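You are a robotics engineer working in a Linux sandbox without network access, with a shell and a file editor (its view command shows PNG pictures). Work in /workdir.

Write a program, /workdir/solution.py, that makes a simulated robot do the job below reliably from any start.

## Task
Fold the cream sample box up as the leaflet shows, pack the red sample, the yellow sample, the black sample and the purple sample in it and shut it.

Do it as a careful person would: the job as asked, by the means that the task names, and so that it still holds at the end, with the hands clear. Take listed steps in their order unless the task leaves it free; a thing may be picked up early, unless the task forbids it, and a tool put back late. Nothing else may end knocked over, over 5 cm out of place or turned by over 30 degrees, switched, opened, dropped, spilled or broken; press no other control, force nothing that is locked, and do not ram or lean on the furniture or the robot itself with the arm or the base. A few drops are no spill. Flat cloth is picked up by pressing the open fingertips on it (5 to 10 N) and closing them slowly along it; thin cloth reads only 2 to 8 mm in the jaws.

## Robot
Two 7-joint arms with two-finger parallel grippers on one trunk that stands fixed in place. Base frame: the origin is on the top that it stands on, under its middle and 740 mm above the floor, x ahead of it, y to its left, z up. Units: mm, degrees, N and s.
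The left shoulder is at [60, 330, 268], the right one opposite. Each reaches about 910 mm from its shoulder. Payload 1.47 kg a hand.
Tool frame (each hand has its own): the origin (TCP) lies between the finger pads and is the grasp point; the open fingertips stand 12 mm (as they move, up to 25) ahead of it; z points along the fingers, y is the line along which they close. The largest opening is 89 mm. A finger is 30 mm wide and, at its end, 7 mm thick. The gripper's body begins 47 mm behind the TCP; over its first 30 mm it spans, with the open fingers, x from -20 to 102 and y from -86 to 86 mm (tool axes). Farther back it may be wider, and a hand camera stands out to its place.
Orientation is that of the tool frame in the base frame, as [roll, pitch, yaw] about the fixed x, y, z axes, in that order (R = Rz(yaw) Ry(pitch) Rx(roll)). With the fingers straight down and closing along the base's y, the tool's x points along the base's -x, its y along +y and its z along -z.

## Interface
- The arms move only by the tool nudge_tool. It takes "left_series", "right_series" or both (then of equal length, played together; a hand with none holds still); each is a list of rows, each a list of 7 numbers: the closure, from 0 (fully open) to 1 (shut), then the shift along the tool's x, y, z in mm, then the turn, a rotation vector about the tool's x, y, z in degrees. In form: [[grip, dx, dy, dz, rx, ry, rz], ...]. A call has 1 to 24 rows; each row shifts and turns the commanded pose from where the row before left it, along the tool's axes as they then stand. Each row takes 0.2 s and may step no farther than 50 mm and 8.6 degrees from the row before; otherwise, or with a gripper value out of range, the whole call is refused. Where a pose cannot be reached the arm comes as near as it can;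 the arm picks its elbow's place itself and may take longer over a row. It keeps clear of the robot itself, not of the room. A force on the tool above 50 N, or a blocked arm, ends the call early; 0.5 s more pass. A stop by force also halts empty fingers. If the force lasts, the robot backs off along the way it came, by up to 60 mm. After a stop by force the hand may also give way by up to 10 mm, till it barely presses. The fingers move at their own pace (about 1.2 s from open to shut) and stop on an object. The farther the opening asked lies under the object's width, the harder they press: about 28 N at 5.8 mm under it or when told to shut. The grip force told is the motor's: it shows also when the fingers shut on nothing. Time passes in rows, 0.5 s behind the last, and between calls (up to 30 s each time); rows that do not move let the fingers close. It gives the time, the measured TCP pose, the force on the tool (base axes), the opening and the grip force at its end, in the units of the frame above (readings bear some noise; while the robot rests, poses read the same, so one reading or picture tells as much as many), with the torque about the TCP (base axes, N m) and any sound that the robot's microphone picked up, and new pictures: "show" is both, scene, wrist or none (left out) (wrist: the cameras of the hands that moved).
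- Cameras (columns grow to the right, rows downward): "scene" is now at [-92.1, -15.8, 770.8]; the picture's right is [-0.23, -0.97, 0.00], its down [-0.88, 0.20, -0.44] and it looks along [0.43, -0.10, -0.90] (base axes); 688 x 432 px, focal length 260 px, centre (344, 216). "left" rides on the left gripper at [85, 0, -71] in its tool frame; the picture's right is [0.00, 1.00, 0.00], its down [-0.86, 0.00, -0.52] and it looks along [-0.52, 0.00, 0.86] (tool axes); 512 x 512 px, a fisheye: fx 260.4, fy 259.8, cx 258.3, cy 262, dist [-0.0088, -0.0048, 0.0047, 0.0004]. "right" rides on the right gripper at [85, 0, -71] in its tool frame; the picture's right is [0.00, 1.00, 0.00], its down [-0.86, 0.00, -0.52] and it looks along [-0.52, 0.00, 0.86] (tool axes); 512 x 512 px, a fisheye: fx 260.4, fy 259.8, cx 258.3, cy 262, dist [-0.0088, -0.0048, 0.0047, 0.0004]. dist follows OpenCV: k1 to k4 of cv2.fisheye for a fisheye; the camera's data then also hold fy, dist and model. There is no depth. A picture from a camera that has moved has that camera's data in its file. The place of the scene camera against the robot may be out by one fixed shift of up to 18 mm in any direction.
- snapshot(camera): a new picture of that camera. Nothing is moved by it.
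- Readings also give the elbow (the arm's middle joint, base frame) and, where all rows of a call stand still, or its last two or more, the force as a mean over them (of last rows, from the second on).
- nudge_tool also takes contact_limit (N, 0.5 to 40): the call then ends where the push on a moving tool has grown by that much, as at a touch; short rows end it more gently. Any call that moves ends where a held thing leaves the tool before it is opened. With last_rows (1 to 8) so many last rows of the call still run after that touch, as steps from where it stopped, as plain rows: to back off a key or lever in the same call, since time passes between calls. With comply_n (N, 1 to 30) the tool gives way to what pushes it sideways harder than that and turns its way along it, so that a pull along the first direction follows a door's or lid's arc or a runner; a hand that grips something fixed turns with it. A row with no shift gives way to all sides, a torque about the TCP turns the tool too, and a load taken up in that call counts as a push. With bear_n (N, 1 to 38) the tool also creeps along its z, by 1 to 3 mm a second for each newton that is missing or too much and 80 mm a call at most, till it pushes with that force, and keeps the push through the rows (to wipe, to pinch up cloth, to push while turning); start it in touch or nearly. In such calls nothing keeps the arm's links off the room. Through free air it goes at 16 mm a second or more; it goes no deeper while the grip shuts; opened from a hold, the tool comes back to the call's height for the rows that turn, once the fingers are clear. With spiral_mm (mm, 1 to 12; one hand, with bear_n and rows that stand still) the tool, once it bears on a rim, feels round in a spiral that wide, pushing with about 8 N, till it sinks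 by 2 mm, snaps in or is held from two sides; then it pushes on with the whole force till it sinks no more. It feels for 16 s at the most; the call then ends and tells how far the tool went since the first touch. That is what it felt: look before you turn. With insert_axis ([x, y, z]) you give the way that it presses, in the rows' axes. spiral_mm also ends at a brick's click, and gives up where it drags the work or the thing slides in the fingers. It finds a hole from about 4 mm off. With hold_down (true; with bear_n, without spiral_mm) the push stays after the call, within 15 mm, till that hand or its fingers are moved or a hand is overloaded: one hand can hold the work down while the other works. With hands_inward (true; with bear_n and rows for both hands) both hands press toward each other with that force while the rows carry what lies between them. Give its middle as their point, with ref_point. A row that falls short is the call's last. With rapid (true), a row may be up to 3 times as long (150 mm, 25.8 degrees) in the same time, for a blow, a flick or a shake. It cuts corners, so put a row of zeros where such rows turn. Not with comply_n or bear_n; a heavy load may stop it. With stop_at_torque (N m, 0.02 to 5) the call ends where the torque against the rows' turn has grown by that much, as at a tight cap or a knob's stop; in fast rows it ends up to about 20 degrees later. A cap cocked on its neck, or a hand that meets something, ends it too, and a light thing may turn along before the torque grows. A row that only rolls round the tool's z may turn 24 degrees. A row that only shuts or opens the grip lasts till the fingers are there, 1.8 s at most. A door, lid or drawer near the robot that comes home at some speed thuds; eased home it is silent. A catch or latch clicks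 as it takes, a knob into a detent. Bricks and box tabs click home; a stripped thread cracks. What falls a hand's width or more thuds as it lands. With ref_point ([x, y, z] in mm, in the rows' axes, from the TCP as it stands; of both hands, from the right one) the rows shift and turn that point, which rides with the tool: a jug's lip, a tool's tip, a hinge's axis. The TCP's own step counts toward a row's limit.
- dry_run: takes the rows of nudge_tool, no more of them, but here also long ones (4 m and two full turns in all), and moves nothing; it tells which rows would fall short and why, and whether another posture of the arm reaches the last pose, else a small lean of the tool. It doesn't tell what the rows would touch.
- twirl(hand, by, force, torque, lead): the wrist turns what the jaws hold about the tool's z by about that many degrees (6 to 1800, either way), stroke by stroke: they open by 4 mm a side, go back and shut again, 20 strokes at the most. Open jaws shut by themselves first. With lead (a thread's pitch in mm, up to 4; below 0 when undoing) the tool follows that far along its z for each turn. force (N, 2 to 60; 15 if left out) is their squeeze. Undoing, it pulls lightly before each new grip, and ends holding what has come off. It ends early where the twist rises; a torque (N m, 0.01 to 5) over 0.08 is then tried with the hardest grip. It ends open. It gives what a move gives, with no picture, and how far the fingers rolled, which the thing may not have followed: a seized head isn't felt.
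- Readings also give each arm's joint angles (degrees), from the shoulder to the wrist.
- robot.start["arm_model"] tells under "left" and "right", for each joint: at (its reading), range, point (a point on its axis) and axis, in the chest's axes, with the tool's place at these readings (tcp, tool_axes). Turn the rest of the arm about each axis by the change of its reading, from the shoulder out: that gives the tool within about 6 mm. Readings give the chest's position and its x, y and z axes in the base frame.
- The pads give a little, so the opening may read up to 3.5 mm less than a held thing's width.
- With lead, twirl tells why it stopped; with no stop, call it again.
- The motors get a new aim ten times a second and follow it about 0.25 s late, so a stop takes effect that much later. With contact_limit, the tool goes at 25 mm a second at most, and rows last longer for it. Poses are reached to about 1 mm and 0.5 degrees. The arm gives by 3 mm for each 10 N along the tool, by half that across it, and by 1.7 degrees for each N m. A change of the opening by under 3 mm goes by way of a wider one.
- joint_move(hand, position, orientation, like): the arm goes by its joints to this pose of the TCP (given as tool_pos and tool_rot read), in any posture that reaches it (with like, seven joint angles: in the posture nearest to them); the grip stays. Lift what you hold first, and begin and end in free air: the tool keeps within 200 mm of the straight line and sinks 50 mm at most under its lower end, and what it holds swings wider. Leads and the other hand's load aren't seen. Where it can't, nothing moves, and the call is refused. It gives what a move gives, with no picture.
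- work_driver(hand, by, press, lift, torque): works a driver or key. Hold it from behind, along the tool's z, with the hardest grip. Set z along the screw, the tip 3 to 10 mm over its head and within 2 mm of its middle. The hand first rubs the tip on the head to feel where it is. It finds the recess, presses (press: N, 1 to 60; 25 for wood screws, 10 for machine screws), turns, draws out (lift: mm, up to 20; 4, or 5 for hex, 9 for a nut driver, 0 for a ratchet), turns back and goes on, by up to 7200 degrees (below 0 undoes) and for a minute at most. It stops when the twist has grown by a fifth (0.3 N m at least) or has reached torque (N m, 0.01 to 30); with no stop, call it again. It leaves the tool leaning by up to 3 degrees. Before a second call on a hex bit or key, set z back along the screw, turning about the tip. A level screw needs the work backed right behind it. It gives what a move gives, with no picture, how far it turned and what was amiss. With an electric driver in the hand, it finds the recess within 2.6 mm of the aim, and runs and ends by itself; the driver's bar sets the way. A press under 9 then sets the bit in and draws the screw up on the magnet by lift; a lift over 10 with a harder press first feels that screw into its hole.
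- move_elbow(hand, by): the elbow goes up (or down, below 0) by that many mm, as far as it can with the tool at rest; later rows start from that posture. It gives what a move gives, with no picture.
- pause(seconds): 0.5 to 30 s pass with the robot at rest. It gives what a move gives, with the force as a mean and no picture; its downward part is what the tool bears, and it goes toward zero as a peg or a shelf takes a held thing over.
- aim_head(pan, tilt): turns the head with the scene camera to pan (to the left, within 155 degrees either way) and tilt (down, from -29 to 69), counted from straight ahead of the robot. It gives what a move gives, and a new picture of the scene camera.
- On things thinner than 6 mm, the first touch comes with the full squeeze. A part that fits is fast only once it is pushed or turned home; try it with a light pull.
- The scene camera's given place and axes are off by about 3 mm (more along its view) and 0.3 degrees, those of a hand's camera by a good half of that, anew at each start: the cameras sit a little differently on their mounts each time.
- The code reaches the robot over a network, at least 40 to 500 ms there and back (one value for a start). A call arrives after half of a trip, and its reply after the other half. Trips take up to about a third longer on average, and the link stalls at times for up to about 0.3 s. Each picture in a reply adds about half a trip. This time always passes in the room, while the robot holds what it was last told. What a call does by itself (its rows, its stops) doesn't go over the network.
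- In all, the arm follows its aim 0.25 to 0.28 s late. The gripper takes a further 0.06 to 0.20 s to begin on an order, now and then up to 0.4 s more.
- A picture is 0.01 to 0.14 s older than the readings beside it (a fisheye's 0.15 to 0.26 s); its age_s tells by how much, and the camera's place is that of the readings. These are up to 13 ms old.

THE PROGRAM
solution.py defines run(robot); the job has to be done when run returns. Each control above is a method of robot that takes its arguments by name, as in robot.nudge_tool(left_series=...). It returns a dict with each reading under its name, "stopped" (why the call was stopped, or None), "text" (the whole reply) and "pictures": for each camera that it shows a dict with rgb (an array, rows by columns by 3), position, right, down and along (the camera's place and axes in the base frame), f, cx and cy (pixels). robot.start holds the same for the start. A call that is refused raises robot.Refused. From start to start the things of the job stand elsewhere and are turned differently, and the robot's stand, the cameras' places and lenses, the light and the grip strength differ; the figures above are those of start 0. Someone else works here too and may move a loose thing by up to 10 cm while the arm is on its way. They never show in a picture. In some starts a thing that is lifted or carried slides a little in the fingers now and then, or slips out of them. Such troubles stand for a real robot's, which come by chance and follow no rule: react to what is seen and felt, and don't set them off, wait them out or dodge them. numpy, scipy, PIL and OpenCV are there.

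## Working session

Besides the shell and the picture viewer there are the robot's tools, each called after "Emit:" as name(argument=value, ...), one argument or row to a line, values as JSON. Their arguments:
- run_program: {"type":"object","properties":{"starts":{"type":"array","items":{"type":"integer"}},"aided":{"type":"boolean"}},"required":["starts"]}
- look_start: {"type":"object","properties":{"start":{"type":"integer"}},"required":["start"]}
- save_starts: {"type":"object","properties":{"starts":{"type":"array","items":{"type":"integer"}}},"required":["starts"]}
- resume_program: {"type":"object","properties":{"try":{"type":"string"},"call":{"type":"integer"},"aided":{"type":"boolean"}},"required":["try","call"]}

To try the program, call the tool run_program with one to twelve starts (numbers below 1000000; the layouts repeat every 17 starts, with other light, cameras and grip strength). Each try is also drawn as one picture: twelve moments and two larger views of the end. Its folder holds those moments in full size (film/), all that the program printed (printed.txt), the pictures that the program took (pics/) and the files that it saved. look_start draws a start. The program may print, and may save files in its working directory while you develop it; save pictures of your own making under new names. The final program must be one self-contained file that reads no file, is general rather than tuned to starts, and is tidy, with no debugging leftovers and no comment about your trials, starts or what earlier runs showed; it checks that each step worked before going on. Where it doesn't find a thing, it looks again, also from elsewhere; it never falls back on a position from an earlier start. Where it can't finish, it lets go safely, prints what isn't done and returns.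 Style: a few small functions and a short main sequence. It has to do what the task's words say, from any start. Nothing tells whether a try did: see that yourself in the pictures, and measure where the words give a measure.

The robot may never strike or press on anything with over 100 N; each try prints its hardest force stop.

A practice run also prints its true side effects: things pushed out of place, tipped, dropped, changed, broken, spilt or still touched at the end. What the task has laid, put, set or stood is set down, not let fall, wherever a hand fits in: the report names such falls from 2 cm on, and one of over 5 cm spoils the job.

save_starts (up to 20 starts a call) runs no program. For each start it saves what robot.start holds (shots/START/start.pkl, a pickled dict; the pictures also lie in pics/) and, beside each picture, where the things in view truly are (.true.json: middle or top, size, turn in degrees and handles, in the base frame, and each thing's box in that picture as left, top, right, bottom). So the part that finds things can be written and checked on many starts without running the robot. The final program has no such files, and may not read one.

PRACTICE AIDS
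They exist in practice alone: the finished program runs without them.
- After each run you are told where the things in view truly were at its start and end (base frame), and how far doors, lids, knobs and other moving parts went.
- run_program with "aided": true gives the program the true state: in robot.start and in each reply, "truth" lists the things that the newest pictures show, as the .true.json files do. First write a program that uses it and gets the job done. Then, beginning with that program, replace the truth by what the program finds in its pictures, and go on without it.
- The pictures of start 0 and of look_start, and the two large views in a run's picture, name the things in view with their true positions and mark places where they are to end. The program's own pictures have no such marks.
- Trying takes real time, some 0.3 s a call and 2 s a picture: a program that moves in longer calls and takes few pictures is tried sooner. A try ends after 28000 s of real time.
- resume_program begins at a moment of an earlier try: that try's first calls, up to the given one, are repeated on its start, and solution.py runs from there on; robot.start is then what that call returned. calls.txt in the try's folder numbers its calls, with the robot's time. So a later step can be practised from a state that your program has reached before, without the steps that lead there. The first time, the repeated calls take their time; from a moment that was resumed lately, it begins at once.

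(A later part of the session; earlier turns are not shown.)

```bash
cd /workdir; wc -l src/*.py; head -150 runs/084_start2/log.txt | cut -c1-220
```

```text
  145 src/a_geometry.py
  178 src/b_vision.py
  225 src/c_hands.py
  276 src/d_folding.py
   99 src/e_packing.py
  144 src/f_planning.py
  181 src/g_job.py
 1248 total
#1 joint_move {'hand': 'right', 'position': [460.0, -330.0, 324.0], 'like': [-20.0, -10.0, 20.0, 140.0, 0.0, 55.0, -0.0], 'orientation': [180.0, 0.0, 0.0]} t=3.5 
    r tip[ 210.  -329.7  300.6] e[  -0.4 -378.6   84. ] F[-1.2 -0.2 -0.5] g89.1/0.0 q[  3 -15  -3 117  -1  78   1]
      T [167.5 162.6  64. ] 
#2 joint_move {'hand': 'left', 'position': [460.0, 330.0, 324.0], 'like': [-20.0, -10.0, 20.0, 140.0, 0.0, 55.0, 0.0], 'orientation': [180.0, 0.0, 0.0]} t=7.2 
    l tip[210.3 329.5 300.2] e[  33.2 -148.4   36.8] F[0.3 0.4 0.6] g88.6/0.0 q[ -5 -15   5 117   1  78  -1]
      T [167.4 162.5  64. ] 
#3 snapshot {'camera': 'scene'} t=7.2 
#4 joint_move {'hand': 'left', 'position': [260.0, 90.0, 222.0], 'like': [-5.0, -10.0, 55.0, 140.0, 0.0, 55.0, 115.0], 'orientation': [180.0, 0.0, 65.0]} t=10.8 
    l tip[ -33.3 -117.5  197. ] e[-300.8   85.2 -103. ] F[0.2 0.2 0.5] g88.6/0.1 q[ 19 -35  28 146  17  67 100]
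      T [167.6 162.6  64. ] 
#5 snapshot {'camera': 'left'} t=10.8 
#6 joint_move {'hand': 'left', 'position': [260.0, 90.0, 162.0], 'like': [-5.0, -10.0, 55.0, 140.0, 0.0, 55.0, 0.0], 'orientation': [180.0, 0.0, -50.0]} t=14.3 
    l tip[ -32.9 -116.8  137.1] e[  0.1   0.8 -60.5] F[ 0.3 -0.3 -0.7] g88.6/0.1 q[ 13 -32  36 153  22  56 -18]
      T [167.6 162.6  64. ] 
#7 snapshot {'camera': 'left'} t=14.3 
#8 joint_move {'hand': 'left', 'position': [260.0, 90.0, 222.0], 'like': [-5.0, -10.0, 55.0, 140.0, 0.0, 55.0, -115.0], 'orientation': [-180.0, 0.0, -165.0]} t=17.9 
    l tip[ -33.3 -118.2  197.3] e[-0.2 -0.6 59.7] F[0.6 0.9 0.4] g88.6/0.1 q[  12  -38   33  146   21   68 -134]
      T [167.6 162.6  64. ] 
#9 snapshot {'camera': 'left'} t=17.9 
#10 joint_move {'hand': 'left', 'position': [432.0, 376.0, 321.0], 'like': [-16.0, -10.0, 21.0, 140.0, 0.0, 55.0, -21.0], 'orientation': [-168.0, 18.0, -26.0]} t=21.2 
    l tip[ 304.5 -150.8  298.2] e[337.5 -33.2 100.6] F[ 0.9  0.5 -0.6] g88.6/0.1 q[-42 -16  40 114  -9  88 -30]
      T [167.4 162.5  64. ] 
#11 snapshot {'camera': 'left'} t=21.2 
#12 joint_move {'hand': 'left', 'position': [460.0, 330.0, 324.0], 'like': [-20.0, -10.0, 20.0, 140.0, 0.0, 55.0, 0.0], 'orientation': [180.0, 0.0, 0.0]} t=23.2 
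    l tip[ 267.8 -202.5  300. ] e[-36.  -51.3   1.5] F[ 0.2 -0.2 -0.3] g88.6/0.1 q[ -5 -15   5 117   1  78  -1]
      T [167.4 162.5  64. ] 
#13 joint_move {'hand': 'right', 'position': [260.0, 90.0, 222.0], 'like': [39.0, -10.0, 25.0, 140.0, 0.0, 55.0, 115.0], 'orientation': [180.0, 0.0, -50.0]} t=26.3 
    r tip[ -32.5 -117.2  197.4] e[ 303.   354.  -102.6] F[ 0.6  0.3 -0.7] g89.1/0.2 q[ 46   0  19 118   0  62 115]
      T [167.6 162.6  64. ] 
#14 snapshot {'camera': 'right'} t=26.3 
#15 joint_move {'hand': 'right', 'position': [260.0, 90.0, 162.0], 'like': [39.0, -10.0, 25.0, 140.0, 0.0, 55.0, -0.0], 'orientation': [180.0, 0.0, 65.0]} t=29.9 
    r tip[ -33.1 -117.1  137.4] e[ -0.1   0.5 -60.2] F[ 0.3 -0.1  0.5] g89.1/0.0 q[ 43   4  22 124  -2  52   2]
      T [167.6 162.6  64. ] 
#16 snapshot {'camera': 'right'} t=29.9 
#17 joint_move {'hand': 'right', 'position': [260.0, 90.0, 222.0], 'like': [39.0, -10.0, 25.0, 140.0, 0.0, 55.0, -115.0], 'orientation': [-180.0, 0.0, 180.0]} t=33.4 
    r tip[ -32.9 -117.5  197.3] e[ 0.2  0.1 59.7] F[-0.5  0.2  0. ] g89.1/0.0 q[  40    0   24  118    0   62 -115]
      T [167.6 162.6  64. ] 
#18 snapshot {'camera': 'right'} t=33.4 
#19 joint_move {'hand': 'right', 'position': [432.0, -376.0, 321.0], 'like': [-16.0, -10.0, 21.0, 140.0, 0.0, 55.0, -21.0], 'orientation': [168.0, 18.0, 26.0]} t=36.6 
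    r tip[-397.8 -463.5  298.6] e[-364.7 -345.9  101. ] F[ 0.1 -0.4 -0.4] g89.1/0.0 q[-41 -15  40 114 -10  88 -30]
      T [167.4 162.5  64. ] 
#20 snapshot {'camera': 'right'} t=36.6 
#21 joint_move {'hand': 'right', 'position': [460.0, -330.0, 324.0], 'like': [-20.0, -10.0, 20.0, 140.0, 0.0, 55.0, -0.0], 'orientation': [180.0, 0.0, 0.0]} t=38.9 
    r tip[-335.1 -471.4  300.1] e[62.8 -7.8  1.6] F[-0.1  0.5  0.6] g89.1/0.1 q[ -5 -15   5 117   1  79  -1]
      T [167.4 162.5  64. ] 
===== survey [167. 163.  64.] err [0.4 0.2 0. ]
{'red': array([  2., 597.,   8.]), 'yellow': array([ 17., 525.,   8.]), 'black': array([ 77., 612.,   8.]), 'purple': array([ 92., 537.,   8.])} {'scene': array([ 5. ,  3. ,  9.2, -0.1,  0. ,  0. ]), 'left': array([-0.8,
===== SLIDE left [-3.1 -5.1 30.3] [-0.5 -0.8 -0.2] [107.5  43.   64. ]
#22 joint_move {'hand': 'left', 'position': [171.0, 158.0, 135.0], 'like': [2.0, -10.0, 55.0, 140.0, 0.0, 55.0, 0.0], 'orientation': [180.0, 14.0, -57.0]} t=45.8 
    l tip[ -0.4   0.1 110.8] e[-278.6  190.  -189.2] F[ 0.1 -0.9 -0.3] g88.6/0.1 q[ 28 -40  29 162  18  70 -16]
      T [167.6 162.6  64. ] 
#23 nudge_tool {'l': 1} t=47.9 
    l tip[ -0.4  -0.2 110.9] e[-0.4 -0.2 -0.4] F[ 0.  -0.3  0.2] g0.0/22.5 q[ 28 -40  29 162  18  70 -16]
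      T [167.6 162.6  64. ] 
#24 snapshot {'camera': 'left'} t=47.9 
   LOOK ['l'] moved 0.5 err [0.3 0.7 0.1] | 
#25 nudge_tool {'l': 2} t=49.5 
    l tip[-1.1 -0.5 35.9] e[-1.1 -0.5 -0.8] F[ 0.3 -0.1  0.1] g0.0/22.6 q[ 27 -26  35 168  19  50 -14]
      T [167.6 162.6  64. ] 
#26 nudge_tool {'l': 4} t=51.0 
    l tip[-0.4 -0.2  6.7] e[-0.4 -0.2  0.1] F[0.2 0.7 0.7] g0.0/22.0 q[ 25 -18  38 169  18  41 -13]
      T [167.6 162.4  64. ] 
#27 nudge_tool {'l': 24, 'bear_n': 8, 'contact_limit': 25} t=52.9 stopped in row 6 (left hand): the force on the tool changed by as much as was asked; the commanded pose now lies on the row's line, as far along as the to
    l tip[-3.9  0.3  6.6] e[ 88.3 -28.2  -0. ] F[0.2 1.1 3.6] g0.0/22.2 q[ 25 -18  38 169  18  41 -12]
      T [165.  158.6  63.9] 
#28 nudge_tool {'l': 5} t=54.6 
    l tip[ 16.6  -6.3 109.9] e[ 0.4  0.  -1.4] F[ 0.2 -0.7  1.1] g0.0/22.8 q[ 30 -40  29 162  18  70 -15]
      T [165.  158.6  63.9] 
#29 snapshot {'camera': 'left'} t=54.6 
   LOOK ['l'] moved 16.4 err [0.4 1.1 0.1] | 
===== slide l [107  43  64] [ 57 116   0]
===== SLIDE left [-3.2 -5.  30.3] [-0.5 -0.8 -0.2] [119.2  -5.6  64. ]
#30 joint_move {'hand': 'left', 'position': [167.0, 154.0, 135.0], 'like': [4.0, -10.0, 55.0, 140.0, 0.0, 55.0, 0.0], 'orientation': [-180.0, 14.0, -59.0]} t=56.1 
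    l tip[ -0.2  -0.2 111.4] e[-1.   0.5  0.1] F[-0.5  0.8  0.4] g0.0/22.8 q[ 30 -40  29 162  17  70 -16]
      T [165.  158.6  63.9] 
#31 snapshot {'camera': 'left'} t=56.1 
   LOOK ['l'] moved 0.2 err [0.3 0.9 0.1] | 
#32 nudge_tool {'l': 2} t=57.8 
    l tip[ 0.3 -0.1 36.5] e[ 0.3 -0.1 -0.1] F[ 0.1  0.  -0.6] g0.0/22.1 q[ 28 -26  35 168  19  50 -14]
      T [165.  158.6  63.9] 
#33 nudge_tool {'l': 4} t=59.3 
    l tip[-0.5  0.1  6.7] e[-0.5  0.1  0.1] F[-0.1  0.4 -0.3] g0.0/22.7 q[ 26 -18  38 169  17  41 -12]
      T [165.  158.6  63.9] 
#34 nudge_tool {'l': 24, 'bear_n': 8, 'contact_limit': 25} t=61.2 stopped in row 6 (left hand): the force on the tool changed by as much as was asked; the commanded pose now lies on the row's line, as far along as the to
    l tip[-4.4  1.1  6.6] e[85.6 -5.8 -0. ] F[0.1 0.6 1.4] g0.0/21.5 q[ 27 -18  38 169  18  41 -11]
      T [162.  154.6  63.9] 
#35 nudge_tool {'l': 5} t=62.9 
    l tip[ 14.5  -7.1 110.5] e[-1.1 -1.2 -0.8] F[0.8 0.7 0.5] g0.0/21.6 q[ 31 -40  29 162  17  69 -14]
      T [162.  154.6  63.9] 
#36 snapshot {'camera': 'left'} t=62.9 
   LOOK ['l'] moved 16.0 err [ 0.1  1.  -0. ] | 
===== slide l [119  -6  64] [ 42 161   0]
===== SLIDE left [-3.3 -4.9 30.3] [-0.5 -0.8 -0.2] [116.1  35.1  63.8]
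#37 joint_move {'hand': 'left', 'position': [164.0, 150.0, 135.0], 'like': [5.0, -10.0, 55.0, 140.0, 0.0, 55.0, 0.0], 'orientation': [180.0, 14.0, -60.0]} t=64.4 
    l tip[  0.2  -0.1 110.8] e[-0.6 -0.2 -0.5] F[-0.2  0.4 -0.1] g0.0/23.1 q[ 32 -39  28 162  17  69 -16]
      T [162.  154.6  63.9] 
#38 snapshot {'camera': 'left'} t=64.4 
   LOOK ['l'] moved 0.4 err [ 0.1  0.6 -0. ] | 
#39 nudge_tool {'l': 2} t=66.2 
    l tip[ 0.6  0.3 36.6] e[ 0.6  0.3 -0. ] F[-0.  -0.2 -0.8] g0.0/22.6 q[ 30 -26  34 168  19  50 -14]
      T [162.  154.6  63.9] 
#40 nudge_tool {'l': 4} t=67.7 
    l tip[0.5 0.2 6.5] e[ 0.5  0.2 -0.1] F[-0.  -0.7  1. ] g0.0/21.9 q[ 28 -17  37 169  17  41 -12]
      T [162.  154.4  63.9] 
#41 nudge_tool {'l': 24, 'bear_n': 8, 'contact_limit': 25} t=70.1 stopped in row 9 (left hand): the force on the tool changed by as much as was asked; the commanded pose now lies on the row's line, as far along as the to
    l tip[-17.7   5.3   6.5] e[72.4 -1.7 -0.1] F[-0.8  0.6  3.3] g0.0/21.8 q[ 30 -16  39 168  18  41  -9]
      T [154.6 143.8  63.5] 
#42 nudge_tool {'l': 5} t=71.8 
    l tip[  2.6  -3.3 111.4] e[ 0.2 -1.5  0.1] F[0.3 0.3 0.4] g0.0/23.1 q[ 34 -38  30 161  18  69 -13]
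      T [154.6 144.   63.4] 
#43 snapshot {'camera': 'left'} t=71.8 
   LOOK ['l'] moved 8.4 err [-0.1  1.2  0.1] | 
===== slide l [116  35  64] [ 37 109   0]
===== SLIDE left [-3.5 -4.7 30.3] [-0.6 -0.8 -0.2] [108.4  39.4  63.5]
#44 joint_move {'hand': 'left', 'position': [156.0, 139.0, 135.0], 'like': [8.0, -10.0, 55.0, 140.0, 0.0, 55.0, 0.0], 'orientation': [180.0, 14.0, -63.0]} t=73.3 
    l tip[ -0.3   0.2 111.1] e[ 4.4 -2.5 -0.2] F[ 0.4 -0.1  0.2] g0.0/23.3 q[ 34 -38  29 161  17  69 -15]
      T [154.6 144.   63.4] 
#45 snapshot {'camera': 'left'} t=73.3 
   LOOK ['l'] moved 0.8 err [0.4 0.6 0.1] | 
#46 nudge_tool {'l': 2} t=75.0 
    l tip[ 1.9 -1.2 36.9] e[ 1.9 -1.2  0.3] F[-0.5  0.2  1.1] g0.0/23.0 q[ 32 -24  35 166  17  50 -14]
      T [154.6 144.   63.4] 
#47 nudge_tool {'l': 4} t=76.5 
    l tip[ 0.3 -1.   6.5] e[ 0.3 -1.  -0.1] F[ 0.2 -0.6  2. ] g0.0/21.9 q[ 30 -16  38 168  15  40 -11]
      T [154.6 144.   63.4] 
#48 nudge_tool {'l': 24, 'bear_n': 8, 'contact_limit': 25} t=79.0 stopped in row 9 (left hand): the force on the tool changed by as much as was asked; the commanded pose now lies on the row's line, as far along as the to
    l tip[-19.5   2.7   6.5] e[78.3 -9.2 -0.1] F[-0.   0.5  1.5] g0.0/22.0 q[ 31 -14  40 166  16  40  -7]
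      T [146.4 131.   63. ] 
#49 nudge_tool {'l': 5} t=80.8 
    l tip[ -1.6  -1.6 110.8] e[-0.4 -1.6 -0.5] F[ 0.4 -0.7 -0.6] g0.0/22.9 q[ 36 -36  31 159  18  68 -12]
      T [146.4 131.   63. ] 
#50 snapshot {'camera': 'left'} t=80.8 
   LOOK ['l'] moved 2.9 err [ 0.1  1.2 -0. ] | 
===== slide l [108  39  63] [37 92 -1]
===== SLIDE left [-3.8 -4.6 30.3] [-0.6 -0.7 -0.2] [115.4  -3.4  63. ]
#51 joint_move {'hand': 'left', 'position': [148.0, 126.0, 135.0], 'like': [12.0, -10.0, 55.0, 140.0, 0.0, 55.0, 0.0], 'orientation': [180.0, 14.0, -67.0]} t=82.3 
    l tip[ -0.3   0.3 111.9] e[ 3.5 -0.2  0.6] F[-0.3  0.2 -0.1] g0.0/23.1 q[ 37 -36  30 160  17  68 -15]
      T [146.4 131.   63. ] 
#52 snapshot {'camera': 'left'} t=82.3 
   LOOK ['l'] moved 0.9 err [ 0.5  0.4 -0. ] | 
#53 nudge_tool {'l': 2} t=84.0 
    l tip[-1.6  0.6 36.9] e[-1.6  0.6  0.3] F[-0.5  1.  -0.3] g0.0/22.5 q[ 34 -22  36 165  17  49 -13]
      T [146.4 131.   63. ] 
#54 nudge_tool {'l': 4} t=85.5 
    l tip[0.4 0.4 6.9] e[0.4 0.5 0.3] F[ 0.3  0.4 -0.2] g0.0/22.5 q[ 32 -14  38 166  14  40 -11]
      T [146.4 131.   63. ] 
#55 nudge_tool {'l': 24, 'bear_n': 8, 'contact_limit': 25} t=87.5 stopped in row 7 (left hand): the force on the tool changed by as much as was asked; the commanded pose now lies on the row's line, as far along as the to
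    l tip[-7.6  1.1  6.5] e[84.5  3.  -0.1] F[-0.3  0.5  0.8] g0.0/21.9 q[ 33 -14  39 166  14  40  -9]
      T [142.2 124.2  62.8] 
#56 nudge_tool {'l': 5} t=89.3 
```

```bash
cd /workdir; cat src/c_hands.py
```

```text
# ---------------------------------------------------------------- the hands

WRIST = 250    # how far behind the TCP the wrist's middle lies
HOME = (400, 0)    # where a hand waits, from its shoulder


class Trouble(Exception):
    """Something went otherwise than it should."""


class Lost(Trouble):
    """A thing is not where it should be."""


class Spot(namedtuple('Spot', 'tool grip')):
    """A pose of the tool with a closure of the fingers."""

    def shifted(self, by):
        return Spot(pose(self.tool[:3, :3], self.tool[:3, 3] + by), self.grip)

    def at_height(self, z):
        return self.shifted((z - self.tool[2, 3]) * Z)

    def within(self, frame):
        return Spot(frame @ self.tool, self.grip)

    def row_to(self, other):
        spin = Rotation.from_matrix(self.tool[:3, :3].T @ other.tool[:3, :3]).as_rotvec(degrees=True)
        return np.array([other.grip, *(other.tool - self.tool)[:3, 3] @ self.tool[:3, :3], *spin])

    def spread(self, path, step):
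        """The path from here, as spots that are one row apart."""
        spots = []
        for a, b in zip([self, *path], path):
            row = a.row_to(b)
            count = int(max(np.linalg.norm(row[1:4]) / step, np.linalg.norm(row[4:]) / 8) - 1e-3) + 1
            spots += [Spot(a.tool @ pose(turn(row[4:], share), share * row[1:4]), np.interp(share, [0, 1], [a.grip, b.grip]))
                      for share in np.arange(1, count + 1) / count]
        return spots


def splay(gap):
    return np.arcsin((gap / 2 - 8) / 55)


def closure(gap):
    return float(np.clip((40.15 - np.degrees(splay(gap))) / 48.7, 0, 1)) if gap > 0 else 1.0


def finger(point, along=-Z, camera=Y, gap=0, touch=(0, 0)):
    """The spot that brings the fingers' end to a point; touch is the place across that end."""
    r = axes(along, np.asarray(camera, float))
    return Spot(pose(r, point - r @ [*touch, 55 * np.cos(splay(gap)) - 30]), closure(gap))


class Hand:
    def __init__(self, arms, name, side):
        self.arms, self.name, self.side = arms, name, side
        self.shoulder = np.add(arms.reply['arm_model'][name]['point'][0], arms.reply['chest position'])[:2]
        self.aim, self.holding, self.anchor = Spot(self.tool(), 0.0), False, None

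    def reading(self, what):
        return np.array(self.arms.reply[f'{self.name}_{what}'])

    def tool(self):
        rotation = Rotation.from_euler('xyz', self.reading('tool_rot'), degrees=True).as_matrix()
        return pose(rotation, self.reading('tool_pos'))

    def tip(self):
        return carry(self.tool(), 24 * Z)

    def here(self):
        return self.arms.local(Spot(self.tool(), self.aim.grip))

    def force(self):
        return self.reading('force') @ self.arms.frame[:3, :3]

    def posture(self, tools):
        """For poses of the tool: the wrist as seen from the shoulder, and the camera's roll from that line."""
        wrist = tools[..., :2, 3] - WRIST * tools[..., :2, 2] - self.shoulder
        return wrist, wrap(heading(tools[..., :2, 0]) - heading(wrist))

    def rows(self, spots):
        rows = [a.row_to(b).tolist() for a, b in zip([self.aim, *spots], spots)]
        self.aim, self.anchor = spots[-1], None
        return {self.name + '_series': rows}

    def go(self, *path, **options):
        self.arms.move({self: path}, **options)

    def touch(self, spot):
        """Goes slowly toward a spot, till it is there or meets something."""
        with suppress(Trouble):
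            self.go(spot, step=2, contact_limit=4)

    def insist(self, spot):
        """Goes on beyond a spot by as much as the arm has given way there."""
        self.go(spot.shifted((spot.tool - self.here().tool)[:3, 3]), step=3)

    def bear(self, spot, force):
        """Shifts the aim from a spot till the fingers meet this force, and gives that shift."""
        outward = unit([*self.tip()[:2] - self.shoulder, 0]) @ self.arms.frame[:3, :3]
        shift, missing, sink = np.zeros(3), force, 0.12
        for _ in range(7):
            give = np.diag([0.33, 0.33, sink]) + 0.14 * np.outer(Z, outward) + 0.4 * sink * np.outer(outward, Z)    # mm per N
            shift -= give @ missing
            self.go(spot.shifted(shift), step=2)
            missing, past = force - self.force(), (spot.tool - self.here().tool)[:3, 3]
            if past @ unit(force) > 12:
                raise Trouble('the fingers meet nothing')
            if np.linalg.norm(missing) < 3.5:
                break
            sink = np.clip(-(past + shift)[2] / max(self.force()[2], 8), 0.1, 0.4)
        return shift

    def press(self, spot, force):
        """Holds the box down at a spot, with a slight push toward the other hand."""
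        self.go(spot.shifted(6 * Z), step=30)
        self.bear(spot, force * (Z - 0.2 * unit(spot.tool[:3, 2] * [1, 1, 0])))
        self.anchor = self.tip()

    def open_to(self, gap, holding=False):
        self.holding = holding
        self.arms.call('nudge_tool', **self.rows([Spot(self.aim.tool, closure(gap))]))
        return self.reading('finger_gap')

    def swing(self, start, end):
        """Spots between two that lean alike, in an arc round the shoulder and with the wrist within its range."""
        tools = self.arms.frame @ [start.tool, end.tool]
        wrists, rolls = self.posture(tools)
        sweep, reaches = wrap(np.diff(heading(wrists))[0]), np.linalg.norm(wrists, axis=1)
        for share in np.linspace(0, 1, 25):
            r = turn(Z, share * (sweep + rolls[1] - rolls[0])) @ tools[0, :3, :3]
            wrist = np.interp(share, [0, 1], reaches) * cs(heading(wrists[0]) + share * sweep)
            yield self.arms.local(Spot(pose(r, [*self.shoulder + wrist + WRIST * r[:2, 2], start.tool[2, 3]]), start.grip))

    def jump(self, spot, like=None):
        """Goes by the joints, into the posture with the wrist untwisted and the elbow up and clear of the walls."""
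        goal = spot.within(self.arms.frame)
        wrist, roll = self.posture(goal.tool)
        inward = -self.side * heading(wrist)
        swivel = np.clip(inward + 20, 0, 55) * np.interp(np.linalg.norm(wrist), [400, 520], [1, 0])
        like = [inward - swivel, -10, swivel, 140, 0, 55, self.side * roll] if like is None else like
        if np.linalg.norm(self.aim.row_to(goal)[1:]) > 1:
            self.arms.call('joint_move', hand=self.name, position=goal.tool[:3, 3].tolist(), like=np.array(like).tolist(),
                           orientation=Rotation.from_matrix(goal.tool[:3, :3]).as_euler('xyz', degrees=True).tolist())
            self.aim = Spot(goal.tool, self.aim.grip)
        if goal.grip != self.aim.grip:
            self.arms.call('nudge_tool', **self.rows([goal]))

    def home(self):
        return self.arms.local(Spot(finger((*self.shoulder + HOME, 300), camera=X).tool, self.aim.grip))

    def face_front(self):
        """Turns an arm that points far out to the side round its base, so that no part of it rises meanwhile."""
        by = self.side * heading(self.posture(self.tool())[0]) - 15
        if by > 20:
            about = placed([*self.shoulder, -self.side * by]) @ placed([*-self.shoulder, 0])
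            self.jump(self.arms.local(self.aim.within(about)), self.reading('joint angles') + by * np.eye(7)[0])


class Arms:
    """Both hands. Spots are given in the frame of the box's place."""

    def __init__(self, robot):
        self.robot, self.reply, self.place, self.clicked = robot, robot.start, np.array([250.0, 0, 0]), False
        self.hands = (Hand(self, 'left', 1), Hand(self, 'right', -1))

    @property
    def frame(self):
        return placed(self.place)

    def local(self, spot):
        return spot.within(np.linalg.inv(self.frame))

    def call(self, control, **arguments):
        """Uses a control. The box's place follows a hand that holds it down, since the arms give."""
        self.reply = getattr(self.robot, control)(**arguments)
        self.clicked |= bool(re.search('heard.*click', self.reply['text']))
        for hand in self.hands:
            if hand.anchor is not None:
                self.place, hand.anchor = self.place + (hand.tip() - hand.anchor) * [1, 1, 0], hand.tip()
            short = f'{hand.name} hand out of reach' in self.reply['text']
            if self.reply['stopped'] or short or ('bear_n' in arguments and hand.name + '_series' in arguments):
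                hand.aim = Spot(hand.tool(), hand.aim.grip)
        if self.reply['stopped']:
            raise Trouble(self.reply['stopped'])

    def move(self, paths, step=40, **options):
        """Takes hands along their paths. Card that slides from between open fingers stops the robot, but not the move."""
        ahead = {hand: [spot.within(self.frame) for spot in path] for hand, path in paths.items()}
        still = {hand: [self.local(hand.aim)] for hand in self.hands if hand not in paths}
        while any(ahead.values()):
            ahead = {hand: hand.aim.spread(path, step) for hand, path in ahead.items()}
            count, series = min(24, max(map(len, ahead.values()))), {}
            for hand, spots in ahead.items():
                series |= hand.rows((spots + (spots[-1:] or [hand.aim]) * count)[:count])
            try:
                self.call('nudge_tool', **series, **options)
            except Trouble as stop:
                slid = re.search(r'row (\d+).*left the tool', str(stop))
                if not slid or any(hand.holding for hand in paths):
                    raise
                count = int(slid[1]) - 1
                self.move(still, step=2)
            ahead = {hand: spots[count:] for hand, spots in ahead.items()}

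    def wait(self, seconds):
        self.call('pause', seconds=seconds)

    def jump(self, spots):
        """Brings each hand to its spot; a hand with none goes out of the way. Hands that bar each other first part."""
        def in_turn(spots):
            goals = {hand: spots.get(hand) or hand.home() for hand in self.hands}
            for hand in sorted(goals, key=lambda h: h.side * (h.tool() - goals[h].within(self.frame).tool)[1, 3]):
                hand.jump(goals[hand])

        try:
            in_turn(spots)
        except self.robot.Refused:
            self.move({hand: [hand.here().shifted(40 * hand.side * self.frame[1, :3])] for hand in self.hands})
            in_turn({})
            in_turn(spots)
```

```bash
cd /workdir; cat src/g_job.py src/f_planning.py
```

```text
# ---------------------------------------------------------------- the job

class Job(Arms):
    """What is known of the box, the samples and the table, and how it is found out."""

    def __init__(self, robot):
        super().__init__(robot)
        self.folds, self.samples, self.done, self.offsets, self.tints, self.ground = {}, {}, set(), {}, {}, None
        self.to_do = ['finding the box and the samples', 'folding', 'packing', 'shutting']

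    def rim(self):
        """Points along the box's edges, as it is now folded."""
        frames = panel_frames(np.zeros(3), self.folds)
        return np.vstack([carry(frames[name], np.vstack([panel[3], RIMS[name][0][3::7]]))
                          for name, panel in PANELS.items() if name != 'base'])

    def unpacked(self):
        return [colour for colour in SLOTS if f'{colour} sample' not in self.done]

    def ceiling(self):
        return max(self.rim()[:, 2].max() + 85, 135)

    def view(self, name):
        cam = self.robot.snapshot(camera=name)['pictures'][name]
        return View(name, corrected(cam, self.offsets.get(name, np.zeros(6))), self.tints.get(name))

    def tour(self, middle):
        """Pictures of the table around a point from both hands, and of what lies beside the arms."""
        for hand in self.hands:
            towards = heading(middle - hand.shoulder)
            spots = [finger((*middle, self.ceiling() + up), camera=(*cs(towards + roll), 0), gap=87)
                     for roll, up in ((115 * hand.side, 75), (0, 15), (-115 * hand.side, 75))]
            spots.append(finger((430, 380 * hand.side, 310), (-0.2, 0.35 * hand.side, -1), (*cs(-30 * hand.side), 0), 87))
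            for spot in spots:
                hand.jump(self.local(spot))
                yield self.view(hand.name)
            hand.jump(hand.home())

    def survey(self):
        """Finds the box, the samples and the free table, and trims the cameras on the flat blank."""
        for hand in self.hands:
            hand.face_front()
        self.jump({})
        scene = self.view('scene')
        self.place = search_box([scene], self.place, self.folds, 300, range(0, 360, 6))
        views = [scene, *self.tour(np.clip(self.place[:2], [260, -90], [400, 90]))]
        self.place = search_box(views, self.place, self.folds, 300, range(0, 360, 6))
        fit = fit_box(views, self.place, self.folds, mounts=[] if self.offsets else list(MOUNT_DOUBT))
        if not is_box(views, fit):
            raise Lost('the box is not to be seen')
        self.place = fit.place
        if fit.offsets:
            self.offsets = fit.offsets
            self.tints = {name: np.median([v.table_tint for v in views if v.name == name], axis=0) for name in fit.offsets}
            views = [View(v.name, corrected(v.cam, fit.offsets[v.name]), self.tints[v.name]) for v in views]
        self.ground = Ground(views[1:], outlines(self.place, self.folds))
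        for colour in self.unpacked():
            self.samples[colour] = sight_sample(views, colour)
            if self.samples[colour] is None:
                raise Lost(f'the {colour} sample is not to be seen')

    def locate(self, views):
        """Finds the box anew in these pictures, and tells how far it has moved. A single one needs good grounds."""
        near = fit_box(views, self.place, self.folds, reaches=(3, 3, 2, 2))
        far = fit_box(views, search_box(views, self.place, self.folds, 120, range(-32, 33, 4)), self.folds)
        fit = far if far.support > near.support * (1.05 if len(views) > 1 else 1.6) else near
        if not is_box(views, fit):
            raise Lost('the box is not to be seen')
        moved, self.place = np.linalg.norm((fit.place - self.place) * [1, 1, 2]), fit.place
        return moved

    def look(self, *hands):
        return self.locate([self.view(hand.name) for hand in hands])

    def find_sample(self, hand, colour):
        """Finds a sample anew, and tells how far it has moved."""
        before = self.samples[colour]
        foot = sight_sample([self.view(hand.name)], colour, before)
        if foot is None:
            raise Lost(f'the {colour} sample is not where it was')
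        self.samples[colour] = foot
        return np.linalg.norm((foot - before)[:2])

    def measure(self, hands, outcomes):
        """Looks which of these outcomes the creases show; of near equals, it is the first."""
        def fit(outcome):
            folds = self.folds | outcome
            place = search_box(views, self.place, folds, 24, range(-9, 10, 3))
            return sum(view.matches(place, folds, 3).max() for view in views) + 200 * (outcome is outcomes[0])

        views = [self.view(hand.name) for hand in hands]
        seen = max(outcomes, key=fit)
        self.folds |= seen
        self.locate(views)
        return seen

    def hover(self, spots):
        """Brings hands above their spots, and tells whether the box is still there."""
        self.jump({hand: spot.at_height(self.ceiling()) for hand, spot in spots.items()})
        return self.look(*spots) < 20

    def let_go(self):
        """Sets down a sample that is held, frees the fingers and takes the hands up."""
        for hand in self.hands:
            gap = hand.reading('finger_gap')
            if hand.holding and gap > 30:
                hand.touch(hand.here().at_height(20))
            if hand.holding or 0.5 < gap < 20:
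                hand.open_to(gap + 22)
        self.move({hand: [hand.here().at_height(self.ceiling())]
                   for hand in self.hands if hand.tool()[2, 3] < self.ceiling() - 5}, step=25)


def remaining(job):
    """The stages that are not yet done."""
    stages = [*folding_stages(), *([packing(job, colour)] for colour in job.unpacked()), [shutting()]]
    stages = [[step for step in stage if step.title not in job.done] for stage in stages]
    return [stage for stage in stages if stage]


def make_room(job, stages):
    """Slides the box till the hands have room for a step of the next stage; gives that step, its way and first spots."""
    for slides_left in range(5, -1, -1):
        room, way, first, step = max(((*option, step) for step in stages[0] for option in options(job, step, job.frame[None])),
                                     key=lambda choice: choice[0][0])
        if room[0] >= 0 or not slides_left:
            break
        better, hand, grip, path = better_place(job, stages)
        if better < room[0] + 5 or not len(path):
            break
        slide_box(job, hand, grip, path)
    if room[0] < -45:
        raise Trouble(f'the hands have no room for the {step.title}')
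    return step, way, first


def attempt(job, stages):
    """One try at the next step."""
    step, way, first = make_room(job, stages)
    if not job.hover(first):
        return
    outcomes = step.outcomes[1:]
    try:
        way.act(job, *first)
        outcomes = step.outcomes
    finally:
        job.let_go()
        seen = outcomes and job.measure(first, outcomes)
    if seen and seen is not step.outcomes[0]:
        raise Trouble(f'the {step.title} has not stayed folded')
    job.done.add(step.title)


def work(job):
    """Goes through the steps; one that goes wrong is tried again, after a new survey if something is lost."""
    tries, lost = Counter(), True
    while tries[len(job.to_do)] < 7:
        tries[len(job.to_do)] += 1
        try:
            if lost:
                job.survey()
            lost, stages = False, remaining(job)
            job.to_do = [step.title for stage in stages for step in stage]
            if not stages:
                return
            attempt(job, stages)
        except (Trouble, job.robot.Refused) as trouble:
            print('Setback:', trouble)
            lost |= isinstance(trouble, Lost)
            with suppress(Trouble):
                job.let_go()


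def run(robot):
    job = Job(robot)
    work(job)
    with suppress(Trouble, robot.Refused):
        job.jump({})
    print(f'Not done: {", ".join(job.to_do)}.' if job.to_do else 'The box is folded, packed and shut.')


# ---------------------------------------------------------------- finding room to work

PITCH = np.array([15.0, 15.0, 10.0])    # of the places that are tried for the box: x, y, yaw


def apart(a, b):
    return np.linalg.norm(a[..., :2] - b, axis=-1)


def hand_room(hand, spot, frames, ground=None):
    """How many mm a hand has to spare at a spot, for each of the box's frames, and its arm seen from above."""
    tools = frames @ spot.tool
    wrist, roll = hand.posture(tools)
    reach, tip = np.linalg.norm(wrist, axis=1), tools[:, :3, 3] + 24 * tools[:, :3, 2]
    camera, other = (tools @ [80, 0, -70, 1])[:, :2], hand.shoulder * [1, -1]
    arm = hand.shoulder + wrist[:, None] * np.array([[0.55], [0.7], [0.85], [1]])
    rooms = [reach - 255, 650 - reach, 3 * (155 - abs(roll)),
             apart(tip, 0) - 115, apart(camera, 0) - 85, apart(arm, 0).min(1) - 110,
             apart(arm[:, 3], other) - 180, apart(camera, other) - 150, apart(arm[:, 3], other + HOME) - 160]
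    if ground:
        rooms.append(3 * (heading(wrist) * -hand.side + 25))
        if tip[0, 2] < 35:
            rooms.append(at_points(ground.clear, tip) - 25)
        if tip[0, 2] < 8:
            rooms.append(at_points(ground.inside, tip) - 25)
    return np.min(rooms, axis=0), arm


def options(job, step, frames):
    """Each way to do a step with each choice of hands, and the room that it has."""
    for way in step.ways:
        for holder, worker in (job.hands, job.hands[::-1]):
            if way.hand in (None, worker):
                held = [hand_room(holder, spot, frames, job.ground) for spot in way.holder]
                worked = [hand_room(worker, spot, frames, job.ground) for spot in way.worker]
                between = [apart(a[:, None], b[:, :, None]).min((1, 2)) - 120 for _, a in held for _, b in worked]
                first = {hand: spots[0] for hand, spots in ((holder, way.holder), (worker, way.worker)) if spots}
                yield np.min([room for room, _ in held + worked] + between, axis=0), way, first


def box_room(job, frames):
    """How far the box keeps from other things, from the robot's feet and from falling off the table."""
    def laid(points):
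        return frames[:, None, :2, 3] + np.einsum('nij,pj->npi', frames[:, :2, :2], points[:, :2])

    rim = job.rim()
    rooms = [at_points(job.ground.clear, laid(rim[rim[:, 2] < 35])).min(1) - 10,
             at_points(job.ground.inside, laid(np.array([[0, 0], [0, 70]]))).min(1) - 45]
    if rim[:, 2].max() > 15:
        standing = laid(rim[rim[:, 2] > 15][::2])
        rooms += [apart(standing, (x, y)).min(1) - radius for x, y, radius in FEET]
    return np.min(rooms, axis=0)


def worth(job, stages, frames):
    """The room for the next step at each place, and a score that also counts the steps that could follow there."""
    steps = [step for stage in stages for step in stage][:len(stages[0]) + 3]
    rooms = np.array([np.max([room for room, *_ in options(job, step, frames)], axis=0) for step in steps])
    rooms[:len(stages[0])] = -np.sort(-rooms[:len(stages[0])], axis=0)
    return rooms[0], 4 * np.minimum(rooms[0], 20) + np.clip(np.minimum.accumulate(rooms)[1:], -10, 20).sum(0) / 2


def efforts(costs, start, turning):
    """The least cost of going from the start to each cell of the grid."""
    lengths = np.linalg.norm(np.indices((3, 3, 3 if turning else 1)).T - [1, 1, int(turning)], axis=3).T
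    effort = np.full(costs.shape, np.inf)
    effort[start] = 0
    for _ in range(45):
        nearest = ndimage.grey_erosion(effort, structure=-lengths, mode='wrap')
        effort = np.minimum(effort, nearest + costs)
    return effort, lengths


def route(effort, lengths, cell):
    """The cells from the start to this one, as steps of the grid."""
    steps = []
    while effort[tuple(cell)] > 0:
        around = np.array(list(np.ndindex(lengths.shape))) - np.array(lengths.shape) // 2
        around = around[lengths.ravel() > 0]
        totals = effort[tuple(((cell + around) % effort.shape).T)] + np.linalg.norm(around, axis=1)
        steps.append(around[np.argmin(totals)])
        cell = (cell + steps[-1]) % effort.shape
    return -np.cumsum(np.reshape(steps[::-1], (-1, 3)), axis=0)


def sliding_grips(job, hand):
    """The spots at which a hand can take the box along: on a standing side, or else pressing on the flat card."""
    cameras = [-Y] if job.folds.get('back wall') else [Y, -Y]
    sides = [finger((87 * s, 0, 22), camera=camera, gap=30)
             for s in (1, -1) for camera in cameras if job.folds.get(('side', s), 0) > 70]
    outward = unit([*job.place[:2] - hand.shoulder, 0]) @ job.frame[:3, :3]
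    return sides or [spot for y in (0, 110) for spot in holds((0, y), outward, 0.25)]


def better_place(job, stages):
    """The best place for the steps ahead that one hand can slide the box to: its room, the hand, its grip, the way."""
    turning = any(job.folds.get(('side', s), 0) > 70 for s in SIDES)
    start = np.append(np.clip(np.round((job.place[:2] - [30, -330]) / PITCH[:2]), 1, [30, 43]).astype(int), 0)
    shape = (32, 45, 36 if turning else 1)
    places = job.place + PITCH * (np.array(list(np.ndindex(shape))) - start)
    frames, here = placed(places), np.ravel_multi_index(start, shape)
    clear = box_room(job, frames)
    usable = np.flatnonzero(clear >= min(clear[here], 0) - 4)
    rooms, scores = np.full((2, len(places)), -np.inf)
    rooms[usable], scores[usable] = worth(job, stages, frames[usable])
    best = (-np.inf, -np.inf, None, None, [])
    for hand in job.hands:
        for grip in sliding_grips(job, hand):
            if hand_room(hand, grip, frames[[here]], job.ground)[0] < -20:
                continue
            costs, room = np.full(len(places), np.inf), hand_room(hand, grip, frames[usable], job.ground)[0]
            costs[usable] = np.where(room < -20, np.inf, np.maximum(8 - np.minimum(room, clear[usable]), 0) / 4)
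            costs = costs.reshape(shape)
            costs[[0, -1]] = costs[:, [0, -1]] = np.inf
            effort, lengths = efforts(costs, tuple(start), turning)
            totals = scores + 2 * np.minimum(clear, 5) - 0.4 * effort.ravel()
            k = np.argmax(totals)
            if totals[k] > best[0]:
                way = route(effort, lengths, np.array(np.unravel_index(k, shape)))
                best = totals[k], rooms[k], hand, grip, job.place + PITCH * way
    return best[1:]


def slide_box(job, hand, grip, path):
    """Takes the box along a path of places. Flat card lags behind the fingers that press on it."""
    if not job.hover({hand: grip}):
        return
    path = ndimage.uniform_filter1d(np.vstack([job.place, path, path[-1]]), 3, axis=0, mode='nearest')[1:]
    spots = [job.local(grip.within(frame)) for frame in placed(path)]
    hand.go(grip.shifted(30 * Z))
    hand.go(grip, step=8)
    if grip.grip == 1:
        spots = [grip] + [grip.shifted(1.3 * (spot.tool - grip.tool)[:3, 3]) for spot in spots[1:8]]
        with suppress(Trouble):
            hand.go(grip, grip, *spots, step=5, bear_n=8, contact_limit=25)
    elif hand.open_to(0, holding=True) > 0.5:
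        hand.go(*(Spot(spot.shifted(1.5 * Z).tool, 1.0) for spot in spots), step=15)
    else:
        raise Trouble('the side is not between the fingers')
    job.place = path[np.argmin([np.linalg.norm(hand.here().row_to(spot)[1:]) for spot in spots])]
    job.let_go()
    job.look(hand)
```

```bash
cd /workdir; grep -n '=====' runs/084_start2/log.txt | cut -c1-200 | head -80; tail -12 runs/084_start2/log.txt | cut -c1-400
```

```text
46:===== survey [167. 163.  64.] err [0.4 0.2 0. ]
48:===== SLIDE left [-3.1 -5.1 30.3] [-0.5 -0.8 -0.2] [107.5  43.   64. ]
71:===== slide l [107  43  64] [ 57 116   0]
72:===== SLIDE left [-3.2 -5.  30.3] [-0.5 -0.8 -0.2] [119.2  -5.6  64. ]
92:===== slide l [119  -6  64] [ 42 161   0]
93:===== SLIDE left [-3.3 -4.9 30.3] [-0.5 -0.8 -0.2] [116.1  35.1  63.8]
113:===== slide l [116  35  64] [ 37 109   0]
114:===== SLIDE left [-3.5 -4.7 30.3] [-0.6 -0.8 -0.2] [108.4  39.4  63.5]
134:===== slide l [108  39  63] [37 92 -1]
135:===== SLIDE left [-3.8 -4.6 30.3] [-0.6 -0.7 -0.2] [115.4  -3.4  63. ]
155:===== slide l [115  -3  63] [ 27 128   0]
156:===== Setback: the hands have no room for the right side
157:===== SLIDE left [-3.9 -4.5 30.3] [-0.6 -0.7 -0.2] [111.9  34.8  62.8]
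177:===== slide l [112  35  63] [28 86  0]
178:===== SLIDE left [-3.9 -4.4 30.3] [-0.6 -0.7 -0.2] [109.4  30.5  62.4]
198:===== slide l [109  30  62] [25 80  0]
199:===== SLIDE left [-4.1 -4.3 30.3] [-0.7 -0.7 -0.2] [119.1  -9.2  62.4]
219:===== slide l [119  -9  62] [-3 89 -1]
220:===== SLIDE left [-4.5 -3.9 30.3] [-0.7 -0.6 -0.2] [116.1 -10.   61.4]
240:===== slide l [116 -10  61] [ 0 81  0]
241:===== SLIDE left [-4.5 -3.9 30.3] [-0.7 -0.6 -0.2] [116.5  -4.5  61.1]
261:===== slide l [116  -4  61] [ 2 55 -3]
262:===== BEGIN left side r-33  [118.2  50.6  57.9]
    | right hand out of reach, approached as far as the arm can: row 3 (row 3: the arm would meet the robot's body; short by 3.0 mm and 0.0 degrees)
      T [116.2  47.   57.4] 
#13147 nudge_tool {'r': 24} t=15776.0 
    l tip[39.8  1.   5.1] e[-3.4 -4.9  8. ] F[ 0.5  0.4 24.5] g0.0/22.2 q[ 50 -16  29 174  53  19  86]
    r tip[-131.6   -1.5   25.4] e[-70.4  -1.4   8.6] F[ 1.1 -0.5 -0.7] g0.1/17.8 q[  75  -19   22  170   14   29 -155]
    | right hand out of reach, approached as far as the arm can: row 2 (row 2: the arm would meet the robot's body; short by 3.0 mm and 0.0 degrees)
      T [116.2  47.   57.4] 
#13148 nudge_tool {'r': 24} t=15777.0 
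    l tip[39.8  1.   5.1] e[-3.4 -4.9  8. ] F[ 0.3 -0.6 24.8] g0.0/22.3 q[ 50 -16  29 174  53  19  86]
    r tip[-131.6   -1.5   25.4] e[-70.4  -1.4   8.6] F[ 0.3 -0.6  0.8] g0.1/18.5 q[  75  -19   22  170   14   29 -155]
    | right hand out of reach, approached as far as the arm can: row 1 (row 1: the arm would meet the robot's body; short by 3.0 mm and 0.0 degrees)
      T [116.2  47.   57.4] 
```

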